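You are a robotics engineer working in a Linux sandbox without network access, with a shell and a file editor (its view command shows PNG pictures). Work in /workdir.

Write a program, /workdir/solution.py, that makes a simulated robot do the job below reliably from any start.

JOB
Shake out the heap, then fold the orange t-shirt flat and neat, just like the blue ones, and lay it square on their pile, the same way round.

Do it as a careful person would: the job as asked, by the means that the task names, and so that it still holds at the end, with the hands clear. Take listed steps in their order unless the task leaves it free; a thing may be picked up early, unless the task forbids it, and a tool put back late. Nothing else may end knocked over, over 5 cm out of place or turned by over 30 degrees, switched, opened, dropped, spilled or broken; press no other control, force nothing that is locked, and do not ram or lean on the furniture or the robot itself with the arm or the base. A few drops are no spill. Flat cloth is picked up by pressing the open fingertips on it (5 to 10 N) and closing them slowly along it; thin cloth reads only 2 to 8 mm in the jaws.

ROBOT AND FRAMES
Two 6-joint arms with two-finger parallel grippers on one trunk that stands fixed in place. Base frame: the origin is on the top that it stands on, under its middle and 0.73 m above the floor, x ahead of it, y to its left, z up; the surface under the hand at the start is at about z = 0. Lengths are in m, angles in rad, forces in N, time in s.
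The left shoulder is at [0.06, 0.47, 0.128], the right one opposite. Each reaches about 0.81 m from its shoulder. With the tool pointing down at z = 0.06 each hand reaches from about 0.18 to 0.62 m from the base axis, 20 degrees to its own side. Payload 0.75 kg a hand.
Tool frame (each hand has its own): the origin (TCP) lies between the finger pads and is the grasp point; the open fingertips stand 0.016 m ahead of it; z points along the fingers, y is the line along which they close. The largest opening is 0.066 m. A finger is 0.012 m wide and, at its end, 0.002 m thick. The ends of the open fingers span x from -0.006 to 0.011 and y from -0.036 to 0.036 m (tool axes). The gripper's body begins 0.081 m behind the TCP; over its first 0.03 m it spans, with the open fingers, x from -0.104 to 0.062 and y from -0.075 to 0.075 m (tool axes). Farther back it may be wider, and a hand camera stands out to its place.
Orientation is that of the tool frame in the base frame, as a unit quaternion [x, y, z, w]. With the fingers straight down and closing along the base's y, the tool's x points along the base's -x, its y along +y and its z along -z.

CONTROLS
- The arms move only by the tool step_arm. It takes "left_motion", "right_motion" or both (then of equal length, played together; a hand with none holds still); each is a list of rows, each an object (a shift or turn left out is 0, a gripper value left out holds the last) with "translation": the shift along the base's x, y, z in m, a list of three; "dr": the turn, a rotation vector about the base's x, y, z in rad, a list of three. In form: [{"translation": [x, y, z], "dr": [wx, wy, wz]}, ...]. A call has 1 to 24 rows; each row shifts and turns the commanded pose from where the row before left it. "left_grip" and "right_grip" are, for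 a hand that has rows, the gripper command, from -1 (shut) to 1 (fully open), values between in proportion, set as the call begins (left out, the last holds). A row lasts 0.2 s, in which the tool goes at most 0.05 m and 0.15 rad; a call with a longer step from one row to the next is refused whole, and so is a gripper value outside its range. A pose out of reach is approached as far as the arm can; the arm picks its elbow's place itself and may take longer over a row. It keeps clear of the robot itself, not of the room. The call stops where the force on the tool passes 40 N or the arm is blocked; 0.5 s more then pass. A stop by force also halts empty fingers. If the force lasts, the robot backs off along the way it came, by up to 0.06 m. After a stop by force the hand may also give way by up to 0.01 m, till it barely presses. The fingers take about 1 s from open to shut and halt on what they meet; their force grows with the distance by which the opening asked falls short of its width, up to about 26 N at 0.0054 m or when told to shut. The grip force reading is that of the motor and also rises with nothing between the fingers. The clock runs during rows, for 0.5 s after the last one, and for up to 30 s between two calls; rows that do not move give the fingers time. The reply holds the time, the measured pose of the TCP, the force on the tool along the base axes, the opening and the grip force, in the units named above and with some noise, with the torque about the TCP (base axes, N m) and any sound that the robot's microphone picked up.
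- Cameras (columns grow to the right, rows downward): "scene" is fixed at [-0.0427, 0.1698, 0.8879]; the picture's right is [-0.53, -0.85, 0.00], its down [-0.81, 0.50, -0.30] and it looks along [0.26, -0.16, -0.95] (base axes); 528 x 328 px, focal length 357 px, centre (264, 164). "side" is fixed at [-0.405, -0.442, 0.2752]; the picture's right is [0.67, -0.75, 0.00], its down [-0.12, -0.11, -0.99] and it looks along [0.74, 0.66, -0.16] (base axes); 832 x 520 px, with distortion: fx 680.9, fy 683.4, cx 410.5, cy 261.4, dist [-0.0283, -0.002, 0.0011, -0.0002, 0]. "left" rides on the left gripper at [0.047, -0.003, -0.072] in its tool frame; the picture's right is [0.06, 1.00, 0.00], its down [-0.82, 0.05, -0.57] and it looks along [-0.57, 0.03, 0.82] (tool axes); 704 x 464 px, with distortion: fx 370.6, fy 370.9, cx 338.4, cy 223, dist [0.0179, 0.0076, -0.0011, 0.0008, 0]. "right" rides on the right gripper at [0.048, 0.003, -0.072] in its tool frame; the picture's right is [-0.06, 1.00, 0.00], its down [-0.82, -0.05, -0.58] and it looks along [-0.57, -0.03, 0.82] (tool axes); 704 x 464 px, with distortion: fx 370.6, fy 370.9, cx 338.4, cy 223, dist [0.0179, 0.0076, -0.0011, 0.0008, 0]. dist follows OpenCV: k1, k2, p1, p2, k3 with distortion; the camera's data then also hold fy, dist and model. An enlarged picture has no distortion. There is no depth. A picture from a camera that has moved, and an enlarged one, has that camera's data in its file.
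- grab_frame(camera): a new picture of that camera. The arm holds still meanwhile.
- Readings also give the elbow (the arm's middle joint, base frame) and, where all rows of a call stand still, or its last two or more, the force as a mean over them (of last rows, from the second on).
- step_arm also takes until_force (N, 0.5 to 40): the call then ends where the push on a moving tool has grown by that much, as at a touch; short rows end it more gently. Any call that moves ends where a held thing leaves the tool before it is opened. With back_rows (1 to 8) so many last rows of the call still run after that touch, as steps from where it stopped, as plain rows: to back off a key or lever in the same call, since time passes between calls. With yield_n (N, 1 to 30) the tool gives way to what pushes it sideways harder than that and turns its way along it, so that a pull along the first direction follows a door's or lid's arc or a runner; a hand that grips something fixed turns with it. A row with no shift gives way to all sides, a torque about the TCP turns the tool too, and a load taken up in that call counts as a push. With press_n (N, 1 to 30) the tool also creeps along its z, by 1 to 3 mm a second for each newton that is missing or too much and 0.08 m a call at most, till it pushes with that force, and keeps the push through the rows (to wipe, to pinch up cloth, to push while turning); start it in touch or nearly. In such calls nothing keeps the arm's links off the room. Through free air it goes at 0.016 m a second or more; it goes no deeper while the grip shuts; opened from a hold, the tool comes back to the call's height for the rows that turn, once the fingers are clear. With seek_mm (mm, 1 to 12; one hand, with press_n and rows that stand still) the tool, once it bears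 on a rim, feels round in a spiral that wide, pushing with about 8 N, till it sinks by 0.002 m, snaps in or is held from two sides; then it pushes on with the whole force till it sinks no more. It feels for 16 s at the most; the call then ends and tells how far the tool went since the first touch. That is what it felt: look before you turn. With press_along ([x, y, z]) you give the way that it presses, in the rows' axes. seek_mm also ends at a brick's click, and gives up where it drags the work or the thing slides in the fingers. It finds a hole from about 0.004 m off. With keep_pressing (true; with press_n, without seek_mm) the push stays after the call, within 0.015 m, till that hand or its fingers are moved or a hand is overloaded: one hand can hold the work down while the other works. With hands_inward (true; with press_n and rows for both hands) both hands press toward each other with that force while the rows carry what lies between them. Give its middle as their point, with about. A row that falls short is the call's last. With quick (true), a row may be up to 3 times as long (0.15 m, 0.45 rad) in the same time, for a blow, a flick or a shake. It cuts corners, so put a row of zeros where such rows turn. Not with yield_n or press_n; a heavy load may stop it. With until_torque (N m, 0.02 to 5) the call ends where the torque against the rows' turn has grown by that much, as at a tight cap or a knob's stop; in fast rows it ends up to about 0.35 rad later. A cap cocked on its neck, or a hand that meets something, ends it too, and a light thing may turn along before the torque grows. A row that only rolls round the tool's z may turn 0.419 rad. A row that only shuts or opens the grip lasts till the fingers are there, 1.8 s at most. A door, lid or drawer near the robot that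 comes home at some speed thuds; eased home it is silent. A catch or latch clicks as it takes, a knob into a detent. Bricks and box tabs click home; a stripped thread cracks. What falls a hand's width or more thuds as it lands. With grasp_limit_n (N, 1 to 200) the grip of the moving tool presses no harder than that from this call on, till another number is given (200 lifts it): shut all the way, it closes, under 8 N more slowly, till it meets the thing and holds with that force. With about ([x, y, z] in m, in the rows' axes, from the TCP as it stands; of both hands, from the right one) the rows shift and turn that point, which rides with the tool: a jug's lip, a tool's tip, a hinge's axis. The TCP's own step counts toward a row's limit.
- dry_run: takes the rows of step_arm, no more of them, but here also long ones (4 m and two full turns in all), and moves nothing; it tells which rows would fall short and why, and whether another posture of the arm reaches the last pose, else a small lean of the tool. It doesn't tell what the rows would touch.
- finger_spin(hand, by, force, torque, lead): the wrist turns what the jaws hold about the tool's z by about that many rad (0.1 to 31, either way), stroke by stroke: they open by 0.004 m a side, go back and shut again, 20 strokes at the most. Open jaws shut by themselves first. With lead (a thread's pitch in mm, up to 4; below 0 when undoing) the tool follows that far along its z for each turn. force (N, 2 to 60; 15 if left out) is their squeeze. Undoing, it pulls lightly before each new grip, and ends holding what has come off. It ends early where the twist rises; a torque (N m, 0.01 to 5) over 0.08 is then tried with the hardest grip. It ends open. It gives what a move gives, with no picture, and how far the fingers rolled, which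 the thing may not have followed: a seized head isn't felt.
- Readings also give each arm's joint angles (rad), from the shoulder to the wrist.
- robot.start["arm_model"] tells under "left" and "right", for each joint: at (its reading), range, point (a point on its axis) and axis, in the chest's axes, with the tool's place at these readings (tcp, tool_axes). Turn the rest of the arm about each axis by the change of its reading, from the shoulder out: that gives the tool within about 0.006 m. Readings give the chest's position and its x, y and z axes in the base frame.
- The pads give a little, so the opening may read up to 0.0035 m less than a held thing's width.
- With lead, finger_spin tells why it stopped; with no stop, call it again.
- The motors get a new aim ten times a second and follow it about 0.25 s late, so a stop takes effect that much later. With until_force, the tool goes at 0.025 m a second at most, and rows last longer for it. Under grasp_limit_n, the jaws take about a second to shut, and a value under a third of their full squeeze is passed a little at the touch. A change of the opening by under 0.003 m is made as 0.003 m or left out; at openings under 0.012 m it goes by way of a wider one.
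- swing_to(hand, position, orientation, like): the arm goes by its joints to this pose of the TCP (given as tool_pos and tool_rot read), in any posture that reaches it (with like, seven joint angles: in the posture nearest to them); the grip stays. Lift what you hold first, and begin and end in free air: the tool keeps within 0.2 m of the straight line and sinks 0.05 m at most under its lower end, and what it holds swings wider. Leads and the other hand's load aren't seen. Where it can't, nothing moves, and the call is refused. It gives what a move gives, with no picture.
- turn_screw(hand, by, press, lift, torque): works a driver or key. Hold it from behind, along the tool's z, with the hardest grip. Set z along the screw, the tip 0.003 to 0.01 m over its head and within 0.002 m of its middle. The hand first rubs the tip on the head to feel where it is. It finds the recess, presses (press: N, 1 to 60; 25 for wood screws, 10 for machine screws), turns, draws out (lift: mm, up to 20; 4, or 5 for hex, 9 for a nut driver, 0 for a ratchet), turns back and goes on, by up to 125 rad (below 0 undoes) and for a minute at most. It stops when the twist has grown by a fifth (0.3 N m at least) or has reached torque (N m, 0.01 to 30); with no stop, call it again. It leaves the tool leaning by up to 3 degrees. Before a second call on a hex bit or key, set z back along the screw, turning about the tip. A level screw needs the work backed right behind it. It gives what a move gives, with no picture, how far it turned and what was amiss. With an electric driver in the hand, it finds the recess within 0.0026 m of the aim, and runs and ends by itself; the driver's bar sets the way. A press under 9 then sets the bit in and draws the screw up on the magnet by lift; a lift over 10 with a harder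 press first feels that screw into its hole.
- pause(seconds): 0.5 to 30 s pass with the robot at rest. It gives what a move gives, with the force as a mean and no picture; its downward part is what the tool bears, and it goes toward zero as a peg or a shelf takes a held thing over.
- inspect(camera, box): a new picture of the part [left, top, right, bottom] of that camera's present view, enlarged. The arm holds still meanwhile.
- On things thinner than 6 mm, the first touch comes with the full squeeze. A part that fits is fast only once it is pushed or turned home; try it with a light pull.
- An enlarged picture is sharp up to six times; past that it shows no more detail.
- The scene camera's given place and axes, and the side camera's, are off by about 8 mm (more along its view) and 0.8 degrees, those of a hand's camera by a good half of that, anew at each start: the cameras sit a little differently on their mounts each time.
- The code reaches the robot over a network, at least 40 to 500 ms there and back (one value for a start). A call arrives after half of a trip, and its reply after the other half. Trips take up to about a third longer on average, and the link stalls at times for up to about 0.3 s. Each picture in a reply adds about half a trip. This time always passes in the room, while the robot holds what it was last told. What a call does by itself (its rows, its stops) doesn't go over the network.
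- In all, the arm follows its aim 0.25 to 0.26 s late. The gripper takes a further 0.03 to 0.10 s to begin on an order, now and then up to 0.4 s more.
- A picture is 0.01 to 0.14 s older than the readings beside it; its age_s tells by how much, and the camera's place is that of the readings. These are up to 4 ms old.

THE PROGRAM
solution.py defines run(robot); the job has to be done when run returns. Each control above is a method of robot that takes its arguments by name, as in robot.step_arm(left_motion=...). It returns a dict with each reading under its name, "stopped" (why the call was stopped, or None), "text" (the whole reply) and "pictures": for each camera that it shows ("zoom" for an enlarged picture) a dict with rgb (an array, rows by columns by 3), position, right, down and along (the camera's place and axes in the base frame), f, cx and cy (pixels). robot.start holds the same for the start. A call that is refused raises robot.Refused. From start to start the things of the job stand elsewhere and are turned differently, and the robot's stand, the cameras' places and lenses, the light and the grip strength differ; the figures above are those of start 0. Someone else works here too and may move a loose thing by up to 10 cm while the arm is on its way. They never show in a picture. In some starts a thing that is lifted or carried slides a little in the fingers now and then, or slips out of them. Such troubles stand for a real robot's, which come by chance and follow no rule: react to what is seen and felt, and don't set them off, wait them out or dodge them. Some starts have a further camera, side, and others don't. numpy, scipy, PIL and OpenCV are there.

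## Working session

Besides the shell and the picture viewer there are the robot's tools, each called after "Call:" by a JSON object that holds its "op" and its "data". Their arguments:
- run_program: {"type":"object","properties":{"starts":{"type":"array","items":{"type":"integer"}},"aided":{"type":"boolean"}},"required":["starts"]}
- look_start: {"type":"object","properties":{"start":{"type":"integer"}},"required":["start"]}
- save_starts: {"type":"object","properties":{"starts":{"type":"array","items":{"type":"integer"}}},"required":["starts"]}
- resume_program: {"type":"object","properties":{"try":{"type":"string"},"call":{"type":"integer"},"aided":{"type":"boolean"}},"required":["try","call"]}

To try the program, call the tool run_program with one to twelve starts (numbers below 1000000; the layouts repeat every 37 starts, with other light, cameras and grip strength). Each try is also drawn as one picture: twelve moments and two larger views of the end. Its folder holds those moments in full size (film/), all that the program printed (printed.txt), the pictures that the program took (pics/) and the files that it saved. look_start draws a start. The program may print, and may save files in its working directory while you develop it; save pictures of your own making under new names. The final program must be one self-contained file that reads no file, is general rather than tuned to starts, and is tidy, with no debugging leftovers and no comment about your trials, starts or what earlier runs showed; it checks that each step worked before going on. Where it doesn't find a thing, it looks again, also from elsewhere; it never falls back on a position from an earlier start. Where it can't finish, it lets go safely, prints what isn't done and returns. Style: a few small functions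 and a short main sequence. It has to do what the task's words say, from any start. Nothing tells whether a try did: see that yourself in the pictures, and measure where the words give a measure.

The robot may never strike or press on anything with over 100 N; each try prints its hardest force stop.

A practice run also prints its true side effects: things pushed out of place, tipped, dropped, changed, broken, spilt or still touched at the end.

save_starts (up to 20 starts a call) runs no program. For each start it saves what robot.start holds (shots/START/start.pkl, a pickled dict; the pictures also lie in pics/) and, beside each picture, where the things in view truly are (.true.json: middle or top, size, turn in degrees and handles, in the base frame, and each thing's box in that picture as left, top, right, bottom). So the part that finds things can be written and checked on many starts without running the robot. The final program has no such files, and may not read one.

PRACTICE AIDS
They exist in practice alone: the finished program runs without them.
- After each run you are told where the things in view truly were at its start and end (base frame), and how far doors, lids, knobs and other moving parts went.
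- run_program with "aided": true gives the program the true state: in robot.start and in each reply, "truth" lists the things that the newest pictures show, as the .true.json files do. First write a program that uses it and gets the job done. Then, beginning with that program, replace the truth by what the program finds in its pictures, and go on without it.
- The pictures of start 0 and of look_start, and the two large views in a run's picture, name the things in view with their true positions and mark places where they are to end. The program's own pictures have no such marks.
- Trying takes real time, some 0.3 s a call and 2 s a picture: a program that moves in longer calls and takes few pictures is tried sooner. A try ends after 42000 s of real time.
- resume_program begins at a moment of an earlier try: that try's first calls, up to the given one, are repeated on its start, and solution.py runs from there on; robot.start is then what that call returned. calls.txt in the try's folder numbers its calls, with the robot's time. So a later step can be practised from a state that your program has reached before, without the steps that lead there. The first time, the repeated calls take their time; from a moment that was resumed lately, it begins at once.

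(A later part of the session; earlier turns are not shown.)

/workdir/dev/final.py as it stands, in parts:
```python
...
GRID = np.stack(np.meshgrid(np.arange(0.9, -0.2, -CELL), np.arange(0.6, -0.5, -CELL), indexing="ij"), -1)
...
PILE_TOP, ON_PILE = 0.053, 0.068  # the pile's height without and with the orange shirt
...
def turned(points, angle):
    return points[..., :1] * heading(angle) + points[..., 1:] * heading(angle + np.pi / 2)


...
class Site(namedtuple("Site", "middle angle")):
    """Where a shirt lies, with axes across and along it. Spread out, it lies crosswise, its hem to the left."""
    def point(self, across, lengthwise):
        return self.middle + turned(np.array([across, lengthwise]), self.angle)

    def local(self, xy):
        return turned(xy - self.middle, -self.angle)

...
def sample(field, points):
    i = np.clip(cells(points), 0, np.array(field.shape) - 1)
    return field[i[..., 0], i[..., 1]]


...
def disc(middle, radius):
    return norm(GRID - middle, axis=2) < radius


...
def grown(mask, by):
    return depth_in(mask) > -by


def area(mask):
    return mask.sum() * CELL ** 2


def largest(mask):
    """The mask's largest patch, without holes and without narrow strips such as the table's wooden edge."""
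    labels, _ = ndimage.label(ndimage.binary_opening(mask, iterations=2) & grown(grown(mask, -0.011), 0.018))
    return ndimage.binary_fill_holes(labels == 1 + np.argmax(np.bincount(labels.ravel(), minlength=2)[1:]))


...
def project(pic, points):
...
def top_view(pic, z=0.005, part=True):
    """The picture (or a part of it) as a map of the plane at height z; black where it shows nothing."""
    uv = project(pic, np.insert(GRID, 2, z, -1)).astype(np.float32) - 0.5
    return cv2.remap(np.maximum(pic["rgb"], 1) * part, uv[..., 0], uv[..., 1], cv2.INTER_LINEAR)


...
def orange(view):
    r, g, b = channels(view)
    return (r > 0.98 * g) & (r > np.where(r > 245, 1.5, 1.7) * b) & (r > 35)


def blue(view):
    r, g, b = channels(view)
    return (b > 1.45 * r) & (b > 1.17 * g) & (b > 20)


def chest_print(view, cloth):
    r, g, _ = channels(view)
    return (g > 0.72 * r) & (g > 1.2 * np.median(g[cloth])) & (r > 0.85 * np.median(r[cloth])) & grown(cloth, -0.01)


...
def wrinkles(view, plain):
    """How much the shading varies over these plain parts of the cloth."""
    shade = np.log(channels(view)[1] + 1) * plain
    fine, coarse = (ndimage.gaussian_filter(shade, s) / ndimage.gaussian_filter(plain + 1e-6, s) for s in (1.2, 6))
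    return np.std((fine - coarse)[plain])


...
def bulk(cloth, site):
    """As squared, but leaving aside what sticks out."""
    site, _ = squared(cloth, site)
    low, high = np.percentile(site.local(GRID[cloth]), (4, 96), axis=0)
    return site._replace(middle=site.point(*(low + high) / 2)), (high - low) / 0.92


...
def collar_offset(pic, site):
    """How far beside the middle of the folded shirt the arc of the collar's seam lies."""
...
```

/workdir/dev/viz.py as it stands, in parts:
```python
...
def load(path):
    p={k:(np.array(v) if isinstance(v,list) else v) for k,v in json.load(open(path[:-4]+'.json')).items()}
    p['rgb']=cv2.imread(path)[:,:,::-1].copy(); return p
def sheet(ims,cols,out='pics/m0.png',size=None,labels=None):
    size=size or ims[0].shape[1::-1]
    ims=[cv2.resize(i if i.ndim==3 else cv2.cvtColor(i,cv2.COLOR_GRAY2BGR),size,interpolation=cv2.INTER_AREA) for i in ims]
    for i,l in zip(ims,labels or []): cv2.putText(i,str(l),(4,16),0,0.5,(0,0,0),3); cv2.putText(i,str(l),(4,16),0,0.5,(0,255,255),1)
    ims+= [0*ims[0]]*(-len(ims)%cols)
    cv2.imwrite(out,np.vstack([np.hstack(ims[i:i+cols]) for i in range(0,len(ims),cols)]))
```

Call:
{"op": "run_program", "data": {"starts": [114595,973076,487593,84446,15223,688015,339146,426810,657118,846031,193409,419131]}}

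```text
start 114595: the program ran to its end; ended at 1211 s after 686 calls; force stops 0; side effects: none; picture: runs/051_start114595/film.png
truly, at the start (base frame, m): orange t-shirt middle [0.215, -0.026, 0.036], its own corners (two of the hem, then the upper outer ends) [[0.132, -0.009, 0.004], [0.213, 0.061, 0.001], [0.27, -0.013, 0.009], [0.229, -0.051, 0.001]], the middle of its top edge [0.261, -0.056, 0.015], 15% lying open; folded blue t-shirt middle [0.557, 0.228, 0.043], turned 43.0 degrees; folded blue t-shirt middle [0.558, 0.242, 0.022], turned 40.0 degrees; guest laundry board middle [0.563, 0.229, 0.007], turned 42.0 degrees; airer winch crank middle [-0.084, 0.197, 0.426], turned to 0.0 degrees (shut 0.0, open 1440.0)
truly, at the end (base frame, m): orange t-shirt middle [0.562, 0.223, 0.071], its own corners (two of the hem, then the upper outer ends) [[0.495, 0.282, 0.056], [0.545, 0.33, 0.077], [0.551, 0.215, 0.058], [0.514, 0.244, 0.076]], the middle of its top edge [0.499, 0.319, 0.055], 25% lying open; folded blue t-shirt middle [0.557, 0.228, 0.043], turned 43.0 degrees; folded blue t-shirt middle [0.558, 0.242, 0.022], turned 40.0 degrees; guest laundry board middle [0.563, 0.229, 0.007], turned 42.0 degrees
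truly, parts that move: airer winch crank turns from 0 (shut) to 1440 (open) degrees: 0 at the start, 0 to 0 on the way, 0 at the end
Setback: the shirt on the pile is not neat
Setback: the folded shirt could not be picked up
Done: the orange shirt lies folded on the pile.

start 973076: the program ran to its end; ended at 361 s after 207 calls; force stops 0; side effects: none; picture: runs/051_start973076/film.png
truly, at the start (base frame, m): orange t-shirt middle [0.215, -0.026, 0.036], its own corners (two of the hem, then the upper outer ends) [[0.132, -0.009, 0.004], [0.213, 0.061, 0.001], [0.27, -0.013, 0.009], [0.229, -0.051, 0.001]], the middle of its top edge [0.261, -0.056, 0.015], 15% lying open; folded blue t-shirt middle [0.561, 0.257, 0.043], turned 49.0 degrees; folded blue t-shirt middle [0.555, 0.27, 0.022], turned 47.0 degrees; guest laundry board middle [0.567, 0.259, 0.007], turned 48.0 degrees
truly, at the end (base frame, m): orange t-shirt middle [0.563, 0.268, 0.067], its own corners (two of the hem, then the upper outer ends) [[0.491, 0.316, 0.064], [0.553, 0.338, 0.066], [0.515, 0.259, 0.065], [0.484, 0.261, 0.076]], the middle of its top edge [0.481, 0.358, 0.054], 28% lying open; folded blue t-shirt middle [0.561, 0.257, 0.043], turned 49.0 degrees; folded blue t-shirt middle [0.555, 0.27, 0.022], turned 47.0 degrees; guest laundry board middle [0.567, 0.259, 0.007], turned 48.0 degrees
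truly, parts that move: airer winch crank turns from 0 (shut) to 1440 (open) degrees: 0 at the start, 0 to 0 on the way, 0 at the end
Done: the orange shirt lies folded on the pile.

start 487593: the program ran to its end; ended at 712 s after 320 calls; force stops 0; side effects: none; picture: runs/051_start487593/film.png
truly, at the start (base frame, m): orange t-shirt middle [0.215, -0.026, 0.036], its own corners (two of the hem, then the upper outer ends) [[0.132, -0.009, 0.004], [0.213, 0.061, 0.001], [0.27, -0.013, 0.009], [0.229, -0.051, 0.001]], the middle of its top edge [0.261, -0.056, 0.015], 15% lying open; folded blue t-shirt middle [0.554, 0.253, 0.043], turned 49.0 degrees; folded blue t-shirt middle [0.549, 0.265, 0.022], turned 46.0 degrees; guest laundry board middle [0.559, 0.255, 0.007], turned 47.0 degrees
truly, at the end (base frame, m): orange t-shirt middle [0.548, 0.248, 0.068], its own corners (two of the hem, then the upper outer ends) [[0.463, 0.294, 0.055], [0.492, 0.328, 0.068], [0.528, 0.233, 0.058], [0.475, 0.233, 0.08]], the middle of its top edge [0.465, 0.327, 0.055], 25% lying open; folded blue t-shirt middle [0.554, 0.253, 0.043], turned 49.0 degrees; folded blue t-shirt middle [0.549, 0.265, 0.022], turned 46.0 degrees; guest laundry board middle [0.56, 0.255, 0.007], turned 47.0 degrees
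truly, parts that move: airer winch crank turns from 0 (shut) to 1440 (open) degrees: 0 at the start, 0 to 0 on the way, 0 at the end
Setback: the collar is not in the middle
Done: the orange shirt lies folded on the pile.

start 84446: the program ran to its end; ended at 606 s after 338 calls; force stops 0; side effects: none; picture: runs/051_start84446/film.png
truly, at the start (base frame, m): orange t-shirt middle [0.144, -0.097, 0.036], its own corners (two of the hem, then the upper outer ends) [[0.061, -0.08, 0.004], [0.142, -0.009, 0.001], [0.199, -0.084, 0.009], [0.158, -0.121, 0.001]], the middle of its top edge [0.191, -0.126, 0.015], 15% lying open; folded blue t-shirt middle [0.503, 0.169, 0.043], turned 37.0 degrees; folded blue t-shirt middle [0.508, 0.186, 0.022], turned 35.0 degrees; guest laundry board middle [0.509, 0.17, 0.007], turned 36.0 degrees
truly, at the end (base frame, m): orange t-shirt middle [0.501, 0.168, 0.069], its own corners (two of the hem, then the upper outer ends) [[0.46, 0.226, 0.067], [0.477, 0.278, 0.055], [0.501, 0.158, 0.059], [0.44, 0.165, 0.074]], the middle of its top edge [0.444, 0.267, 0.056], 24% lying open; folded blue t-shirt middle [0.503, 0.169, 0.043], turned 37.0 degrees; folded blue t-shirt middle [0.508, 0.186, 0.022], turned 35.0 degrees; guest laundry board middle [0.508, 0.17, 0.007], turned 36.0 degrees
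truly, parts that move: airer winch crank turns from 0 (shut) to 1440 (open) degrees: 0 at the start, 0 to 0 on the way, 0 at the end
Setback: the shirt hangs bunched up
Done: the orange shirt lies folded on the pile.

start 15223: the program ran to its end; ended at 782 s after 430 calls; force stops 0; side effects: none; picture: runs/051_start15223/film.png
truly, at the start (base frame, m): orange t-shirt middle [0.215, -0.026, 0.036], its own corners (two of the hem, then the upper outer ends) [[0.132, -0.009, 0.004], [0.213, 0.061, 0.001], [0.27, -0.013, 0.009], [0.229, -0.051, 0.001]], the middle of its top edge [0.261, -0.056, 0.015], 15% lying open; folded blue t-shirt middle [0.546, 0.241, 0.043], turned 53.0 degrees; folded blue t-shirt middle [0.537, 0.252, 0.022], turned 50.0 degrees; guest laundry board middle [0.552, 0.243, 0.007], turned 51.0 degrees
truly, at the end (base frame, m): orange t-shirt middle [0.545, 0.233, 0.068], its own corners (two of the hem, then the upper outer ends) [[0.445, 0.279, 0.055], [0.487, 0.318, 0.066], [0.559, 0.193, 0.059], [0.485, 0.234, 0.081]], the middle of its top edge [0.474, 0.333, 0.064], 27% lying open; folded blue t-shirt middle [0.547, 0.241, 0.043], turned 53.0 degrees; folded blue t-shirt middle [0.537, 0.252, 0.022], turned 50.0 degrees; guest laundry board middle [0.552, 0.243, 0.007], turned 51.0 degrees
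truly, parts that move: airer winch crank turns from 0 (shut) to 1440 (open) degrees: 0 at the start, 0 to 0 on the way, 0 at the end
Setback: the collar is not in the middle
Done: the orange shirt lies folded on the pile.

start 688015: the program ran to its end; ended at 462 s after 221 calls; force stops 0; side effects: none; picture: runs/051_start688015/film.png
truly, at the start (base frame, m): orange t-shirt middle [0.138, -0.108, 0.036], its own corners (two of the hem, then the upper outer ends) [[0.186, -0.167, 0.002], [0.117, -0.121, 0.002], [0.201, -0.022, 0.001], [0.121, -0.205, 0.001]], the middle of its top edge [0.114, -0.001, 0.001], 17% lying open; folded blue t-shirt middle [0.492, 0.158, 0.043], turned 62.0 degrees; folded blue t-shirt middle [0.481, 0.166, 0.022], turned 59.0 degrees; guest laundry board middle [0.498, 0.161, 0.007], turned 60.0 degrees
truly, at the end (base frame, m): orange t-shirt middle [0.48, 0.149, 0.069], its own corners (two of the hem, then the upper outer ends) [[0.397, 0.162, 0.055], [0.404, 0.235, 0.062], [0.481, 0.134, 0.065], [0.418, 0.131, 0.086]], the middle of its top edge [0.389, 0.228, 0.058], 25% lying open; folded blue t-shirt middle [0.492, 0.158, 0.043], turned 62.0 degrees; folded blue t-shirt middle [0.481, 0.166, 0.022], turned 59.0 degrees; guest laundry board middle [0.498, 0.161, 0.007], turned 60.0 degrees
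truly, parts that move: airer winch crank turns from 0 (shut) to 1440 (open) degrees: 0 at the start, 0 to 0 on the way, 0 at the end
Done: the orange shirt lies folded on the pile.

start 339146: the program ran to its end; ended at 1180 s after 625 calls; force stops 0; side effects: none; picture: runs/051_start339146/film.png
truly, at the start (base frame, m): orange t-shirt middle [0.138, -0.108, 0.036], its own corners (two of the hem, then the upper outer ends) [[0.186, -0.167, 0.002], [0.117, -0.121, 0.002], [0.201, -0.022, 0.001], [0.121, -0.205, 0.001]], the middle of its top edge [0.114, -0.001, 0.001], 17% lying open; folded blue t-shirt middle [0.507, 0.178, 0.043], turned 52.0 degrees; folded blue t-shirt middle [0.498, 0.188, 0.022], turned 50.0 degrees; guest laundry board middle [0.513, 0.18, 0.007], turned 51.0 degrees
truly, at the end (base frame, m): orange t-shirt middle [0.512, 0.176, 0.069], its own corners (two of the hem, then the upper outer ends) [[0.429, 0.215, 0.059], [0.457, 0.227, 0.068], [0.482, 0.173, 0.066], [0.444, 0.158, 0.083]], the middle of its top edge [0.421, 0.254, 0.054], 26% lying open; folded blue t-shirt middle [0.51, 0.177, 0.043], turned 53.0 degrees; folded blue t-shirt middle [0.499, 0.188, 0.022], turned 50.0 degrees; guest laundry board middle [0.513, 0.18, 0.007], turned 51.0 degrees
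truly, parts that move: airer winch crank turns from 0 (shut) to 1440 (open) degrees: 0 at the start, 0 to 0 on the way, 0 at the end
Setback: the shirt is not folded to the size of the others
Setback: the collar is not in the middle
Done: the orange shirt lies folded on the pile.

start 426810: the program ran to its end; ended at 468 s after 235 calls; force stops 0; side effects: none; picture: runs/051_start426810/film.png
truly, at the start (base frame, m): orange t-shirt middle [0.23, -0.033, 0.036], its own corners (two of the hem, then the upper outer ends) [[0.182, 0.025, 0.002], [0.25, -0.021, 0.002], [0.167, -0.12, 0.001], [0.247, 0.064, 0.001]], the middle of its top edge [0.254, -0.141, 0.001], 18% lying open; folded blue t-shirt middle [0.564, 0.241, 0.043], turned 56.0 degrees; folded blue t-shirt middle [0.553, 0.25, 0.022], turned 54.0 degrees; guest laundry board middle [0.569, 0.244, 0.007], turned 55.0 degrees
truly, at the end (base frame, m): orange t-shirt middle [0.573, 0.241, 0.07], its own corners (two of the hem, then the upper outer ends) [[0.504, 0.28, 0.055], [0.514, 0.331, 0.057], [0.553, 0.222, 0.064], [0.533, 0.224, 0.079]], the middle of its top edge [0.492, 0.315, 0.057], 25% lying open; folded blue t-shirt middle [0.564, 0.241, 0.043], turned 56.0 degrees; folded blue t-shirt middle [0.553, 0.25, 0.022], turned 54.0 degrees; guest laundry board middle [0.569, 0.244, 0.007], turned 55.0 degrees
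truly, parts that move: airer winch crank turns from 0 (shut) to 1440 (open) degrees: 0 at the start, 0 to 0 on the way, 0 at the end
Done: the orange shirt lies folded on the pile.

start 657118: the program ran to its end; ended at 1373 s after 728 calls; force stops 0; side effects: none; picture: runs/051_start657118/film.png
truly, at the start (base frame, m): orange t-shirt middle [0.208, -0.038, 0.036], its own corners (two of the hem, then the upper outer ends) [[0.257, -0.096, 0.002], [0.188, -0.05, 0.002], [0.271, 0.049, 0.001], [0.192, -0.134, 0.001]], the middle of its top edge [0.184, 0.07, 0.001], 17% lying open; folded blue t-shirt middle [0.57, 0.242, 0.043], turned 50.0 degrees; folded blue t-shirt middle [0.563, 0.255, 0.022], turned 47.0 degrees; guest laundry board middle [0.576, 0.244, 0.007], turned 49.0 degrees
truly, at the end (base frame, m): orange t-shirt middle [0.569, 0.237, 0.068], its own corners (two of the hem, then the upper outer ends) [[0.496, 0.298, 0.064], [0.514, 0.334, 0.059], [0.544, 0.227, 0.067], [0.496, 0.204, 0.075]], the middle of its top edge [0.484, 0.311, 0.06], 27% lying open; folded blue t-shirt middle [0.571, 0.242, 0.043], turned 50.0 degrees; folded blue t-shirt middle [0.563, 0.255, 0.022], turned 47.0 degrees; guest laundry board middle [0.576, 0.244, 0.007], turned 49.0 degrees
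truly, parts that move: airer winch crank turns from 0 (shut) to 1440 (open) degrees: 0 at the start, 0 to 0 on the way, 0 at the end
Setback: the shirt on the pile is not neat
Setback: the sides are not folded in neatly
Setback: the shirt on the pile is not neat
Done: the orange shirt lies folded on the pile.

start 846031: the program ran to its end; ended at 1688 s after 959 calls; force stops 0; side effects: none; picture: runs/051_start846031/film.png
truly, at the start (base frame, m): orange t-shirt middle [0.23, -0.033, 0.036], its own corners (two of the hem, then the upper outer ends) [[0.182, 0.025, 0.002], [0.25, -0.021, 0.002], [0.167, -0.12, 0.001], [0.247, 0.064, 0.001]], the middle of its top edge [0.254, -0.141, 0.001], 18% lying open; folded blue t-shirt middle [0.554, 0.233, 0.043], turned 60.0 degrees; folded blue t-shirt middle [0.543, 0.241, 0.022], turned 57.0 degrees; guest laundry board middle [0.559, 0.236, 0.007], turned 58.0 degrees
truly, at the end (base frame, m): orange t-shirt middle [0.241, 0.095, 0.03], its own corners (two of the hem, then the upper outer ends) [[0.251, 0.16, 0.002], [0.19, 0.172, 0.078], [0.27, 0.149, 0.001], [0.264, 0.072, 0.025]], the middle of its top edge [0.265, -0.051, 0.002], 20% lying open; folded blue t-shirt middle [0.554, 0.233, 0.043], turned 60.0 degrees; folded blue t-shirt middle [0.543, 0.241, 0.022], turned 57.0 degrees; guest laundry board middle [0.559, 0.236, 0.007], turned 58.0 degrees
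truly, parts that move: airer winch crank turns from 0 (shut) to 1440 (open) degrees: 0 at the start, 0 to 0 on the way, 0 at the end
Setback: the shirt on the pile is not neat
Setback: stopped in row 8 (right hand): the arm was blocked (hand on the other arm); the commanded pose is now the measured one
Setback: the sides are not folded in neatly
Setback: stopped in row 3 (right hand): the held thing left the tool; the commanded pose is now the measured one
Not done: the orange shirt does not lie neatly folded on the pile.

start 193409: the program ran to its end; ended at 406 s after 184 calls; force stops 1, the hardest at 40 N; side effects: none; picture: runs/051_start193409/film.png
truly, at the start (base frame, m): orange t-shirt middle [0.23, -0.033, 0.036], its own corners (two of the hem, then the upper outer ends) [[0.182, 0.025, 0.002], [0.25, -0.021, 0.002], [0.167, -0.12, 0.001], [0.247, 0.064, 0.001]], the middle of its top edge [0.254, -0.141, 0.001], 18% lying open; folded blue t-shirt middle [0.573, 0.246, 0.043], turned 22.0 degrees; folded blue t-shirt middle [0.573, 0.255, 0.022], turned 19.0 degrees; guest laundry board middle [0.578, 0.245, 0.007], turned 21.0 degrees
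truly, at the end (base frame, m): orange t-shirt middle [0.58, 0.244, 0.07], its own corners (two of the hem, then the upper outer ends) [[0.545, 0.297, 0.055], [0.562, 0.329, 0.075], [0.565, 0.229, 0.07], [0.527, 0.258, 0.071]], the middle of its top edge [0.558, 0.346, 0.055], 26% lying open; folded blue t-shirt middle [0.573, 0.246, 0.043], turned 22.0 degrees; folded blue t-shirt middle [0.573, 0.255, 0.022], turned 19.0 degrees; guest laundry board middle [0.578, 0.245, 0.007], turned 21.0 degrees
truly, parts that move: airer winch crank turns from 0 (shut) to 1440 (open) degrees: 0 at the start, 0 to 0 on the way, 0 at the end
Done: the orange shirt lies folded on the pile.

start 419131: the program ran to its end; ended at 500 s after 290 calls; force stops 0; side effects: none; picture: runs/051_start419131/film.png
truly, at the start (base frame, m): orange t-shirt middle [0.215, -0.026, 0.036], its own corners (two of the hem, then the upper outer ends) [[0.132, -0.009, 0.004], [0.213, 0.061, 0.001], [0.27, -0.013, 0.009], [0.229, -0.051, 0.001]], the middle of its top edge [0.261, -0.056, 0.015], 15% lying open; folded blue t-shirt middle [0.561, 0.242, 0.043], turned 40.0 degrees; folded blue t-shirt middle [0.564, 0.258, 0.022], turned 37.0 degrees; guest laundry board middle [0.567, 0.243, 0.007], turned 39.0 degrees
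truly, at the end (base frame, m): orange t-shirt middle [0.565, 0.243, 0.069], its own corners (two of the hem, then the upper outer ends) [[0.497, 0.3, 0.055], [0.533, 0.349, 0.055], [0.545, 0.217, 0.063], [0.509, 0.222, 0.08]], the middle of its top edge [0.491, 0.324, 0.062], 25% lying open; folded blue t-shirt middle [0.561, 0.242, 0.043], turned 40.0 degrees; folded blue t-shirt middle [0.564, 0.258, 0.022], turned 37.0 degrees; guest laundry board middle [0.567, 0.243, 0.007], turned 39.0 degrees
truly, parts that move: airer winch crank turns from 0 (shut) to 1440 (open) degrees: 0 at the start, 0 to 0 on the way, 0 at the end
Done: the orange shirt lies folded on the pile.
```

```bash
cd /workdir && dev/keep 051
```

```text
3.7G	keep
```

```bash
cd /workdir && ls runs/051_start114595 runs/051_start114595/film; cat dev/res.py; cat > dev/fin.py <<'EOF'
import sys,glob; sys.path.insert(0,'/workdir/dev')
import viz,cv2,numpy as np
import final as job
from final import *
ims=[];L=[]
for d in sorted(glob.glob(f'/workdir/runs/{sys.argv[1]}_*')):
    p=sorted(glob.glob(d+'/pics/*_left.png'),key=lambda s:int(s.split('/')[-1].split('_')[0]))[-1]
    pic=viz.load(p); view=top_view(pic,ON_PILE); cloth=largest(orange(view))
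    if area(cloth)<0.02: continue
    site,size=bulk(cloth,Site(GRID[cloth].mean(0),0.8))
    a,b=np.meshgrid(np.arange(-0.17,0.17,0.00085),np.arange(0.17,-0.17,-0.00085))
    P=site.middle+turned(np.stack([a,b],-1),site.angle)
    uv=project(pic,np.insert(P,2,ON_PILE,-1)).astype('f4')-0.5
    ims.append(cv2.remap(pic['rgb'][:,:,::-1].copy(),uv[...,0],uv[...,1],cv2.INTER_CUBIC)); L.append(d.split('start')[-1]+' '+str(np.round(size,3)))
viz.sheet(ims,4,'/workdir/pics/m0.png',labels=L)
EOF
python3 dev/fin.py 051
```

```text
runs/051_start114595:
calls.txt
film
film.png
pics
printed.txt
solution.py

runs/051_start114595/film:
00_0s.png
01_312s.png
02_541s.png
03_736s.png
04_815s.png
05_888s.png
06_1007s.png
07_1060s.png
08_1068s.png
09_1110s.png
10_1152s.png
11_1211s.png
"""res.py GLOB [cols W]: the survey pictures of each result, as maps round the shirt"""
import sys,re,glob; sys.path.insert(0,'/workdir/dev')
import viz
from at import pictures
from job import *
def surveys(globs):
    for r in sorted(sum([glob.glob('/workdir/runs/'+g) for g in globs.split(',')],[])):
        name=r.split('/')[-1]; P=pictures(name)
        for l in open(r+'/log.txt'):
            m=re.match(r'(\d+) grab_frame camera=left',l)
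            if m: n=int(m[1])
            m=re.match(r'pile .* seen \[(.*?)\] (\S+)',l)
            if m: seen=Site(np.array(m[1].split(),float),float(m[2]))
            if l.startswith('result'): yield name.replace('_start','_')+'#%d'%n,viz.load(P[n][0]),seen,l
if __name__=='__main__':
    cols,W=(int(x) for x in sys.argv[2:4]) if len(sys.argv)>2 else (6,330); ims=[];L=[]
    for name,pic,seen,l in surveys(sys.argv[1]):
        a,b=np.meshgrid(np.linspace(-.16,.16,W),np.linspace(-.16,.16,W)); xy=seen.middle+turned(np.dstack([a,-b]),seen.angle)
        uv=project(pic,np.dstack([xy,np.full(a.shape,PILE_TOP+0.015)])).astype('f4')-0.5
        ims.append(cv2.remap(pic['rgb'][:,:,::-1].copy(),uv[...,0],uv[...,1],cv2.INTER_CUBIC)); L.append(name)
    viz.sheet(ims,cols,'/workdir/pics/m0.png',labels=L)
```

View /workdir/pics/m0.png

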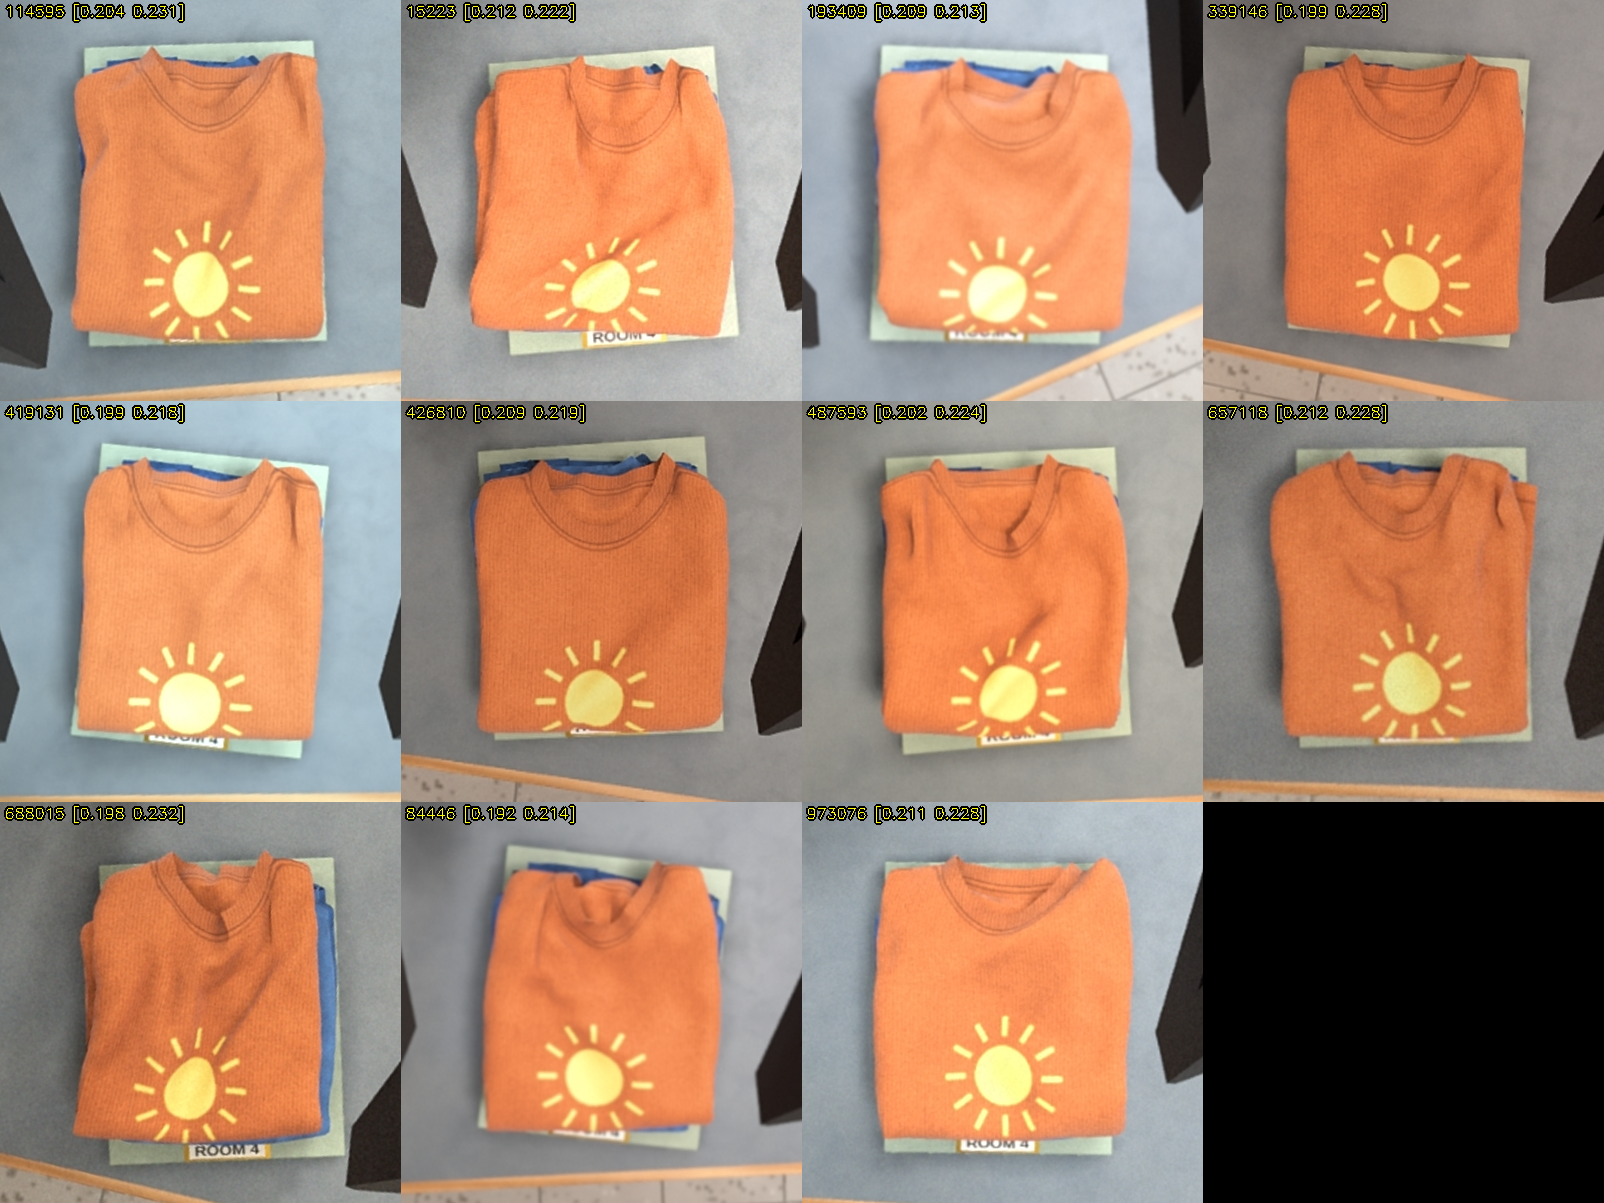

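```bash
cd /workdir && cat > dev/meas.py <<'EOF'
"""meas.py RUN: final orange outline against the top blue outline, both from the left hand's survey pictures"""
import sys,glob; sys.path.insert(0,'/workdir/dev')
import viz,cv2,numpy as np
from final import *
num=lambda s:int(s.split('/')[-1].split('_')[0])
ims=[];L=[]
for d in sorted(glob.glob(f'/workdir/runs/{sys.argv[1]}_*')):
    ps=sorted(glob.glob(d+'/pics/*_left.png'),key=num)
    pic=viz.load(ps[-1]); view=top_view(pic,ON_PILE); cloth=grown(grown(largest(orange(view)),0.03),-0.03)
    if pic['position'][2]<0.3 or area(cloth)<0.02: print(d,'no survey'); continue
    for p in ps[::-1]:
        b=viz.load(p)
        if b['position'][2]>0.3:
            top=largest(blue(top_view(b,PILE_TOP-0.005)))
            if area(top)>0.035: break
    s0,_=bulk(cloth,Site(GRID[cloth].mean(0),0.8))
    bs,bsize=bulk(top,s0); os_,osize=bulk(cloth,bs)
    ext=lambda m,s,q:np.percentile(s.local(GRID[m]),q,axis=0)
    e=(ext(cloth,bs,(0.3,99.7))-ext(top,bs,(0.3,99.7))).T.ravel()
    full=np.ptp(ext(cloth,os_,(0.3,99.7)),axis=0)-np.ptp(ext(top,bs,(0.3,99.7)),axis=0)
    stick=np.max(abs(os_.local(GRID[cloth]))-osize/2,0); bstick=np.max(abs(bs.local(GRID[top]))-bsize/2,0)
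    sun=chest_print(view,cloth); places=os_.local(GRID)
    chest=grown(cloth,-0.016)&~grown(sun,0.008)&~disc(os_.point(0,0.11),0.08)
    mm=lambda v:np.rint(1000*np.array(v)).astype(int)
    print(d.split('start')[-1].ljust(7),'edges L R fold collar',mm(e),'size diff bulk',mm(osize-bsize),'full',mm(full),'turn',round(np.degrees(os_.angle-bs.angle),1),'stick',mm(stick),'(blue',mm(bstick),') collar',mm(collar_offset(pic,os_)),'wr',round(wrinkles(view,chest),3),'fill',round(area(cloth)/osize.prod(),2),'blue',mm(bsize))
    a,c=np.meshgrid(np.arange(-0.17,0.17,0.00085),np.arange(0.17,-0.17,-0.00085)); P=bs.middle+turned(np.stack([a,c],-1),bs.angle)
    uv=project(pic,np.insert(P,2,ON_PILE,-1)).astype('f4')-0.5
    im=cv2.remap(pic['rgb'][:,:,::-1].copy(),uv[...,0],uv[...,1],cv2.INTER_CUBIC); m=sample(top,P); im[m&~ndimage.binary_erosion(m)]=(255,255,0)
    ims.append(im); L.append(d.split('start')[-1])
viz.sheet(ims,4,'/workdir/pics/m0.png',labels=L)
EOF
timeout 500 python3 dev/meas.py 051
```

```text
114595  edges L R fold collar [ 0 -1 -5 -2] size diff bulk [1 1] full [-3  3] turn -1.7 stick [6 8] (blue [7 5] ) collar 6 wr 0.023 fill 1.0 blue [204 231]
15223   edges L R fold collar [-19   2  -1   4] size diff bulk [15 -2] full [14 -3] turn -5.2 stick [6 7] (blue [5 6] ) collar 18 wr 0.028 fill 1.0 blue [197 224]
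193409  edges L R fold collar [ 7 14  4 -7] size diff bulk [ 11 -13] full [  6 -11] turn 0.6 stick [ 3 10] (blue [7 6] ) collar 8 wr 0.021 fill 1.0 blue [198 225]
339146  edges L R fold collar [ 3  6 -3  7] size diff bulk [5 8] full [-1  9] turn 3.4 stick [3 8] (blue [8 5] ) collar 8 wr 0.017 fill 1.01 blue [193 221]
419131  edges L R fold collar [5 4 2 5] size diff bulk [ -2 -10] full [-8 -4] turn 5.7 stick [2 8] (blue [8 4] ) collar 2 wr 0.02 fill 0.97 blue [201 227]
426810  edges L R fold collar [ 6 13 -3 -4] size diff bulk [11 -5] full [6 0] turn -2.3 stick [ 3 14] (blue [9 4] ) collar 2 wr 0.014 fill 1.01 blue [198 225]
487593  edges L R fold collar [-5  0  1  2] size diff bulk [ 5 -1] full [3 0] turn -1.7 stick [5 8] (blue [8 5] ) collar 6 wr 0.034 fill 1.01 blue [197 224]
657118  edges L R fold collar [-12   2  -1   3] size diff bulk [13  2] full [13  3] turn -0.6 stick [7 9] (blue [7 5] ) collar 2 wr 0.03 fill 1.01 blue [199 227]
688015  edges L R fold collar [ -9 -16  10  13] size diff bulk [-6  2] full [-6  3] turn 0.6 stick [11  9] (blue [8 4] ) collar 22 wr 0.038 fill 1.0 blue [204 231]
84446   edges L R fold collar [ 5  3 -3  9] size diff bulk [-1 -3] full [-4 -1] turn 6.3 stick [4 8] (blue [8 5] ) collar 10 wr 0.022 fill 1.0 blue [193 218]
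/workdir/runs/051_start846031 no survey
973076  edges L R fold collar [ 6 12  7 11] size diff bulk [12  4] full [8 3] turn 1.7 stick [4 6] (blue [9 4] ) collar 2 wr 0.013 fill 1.01 blue [199 225]
```

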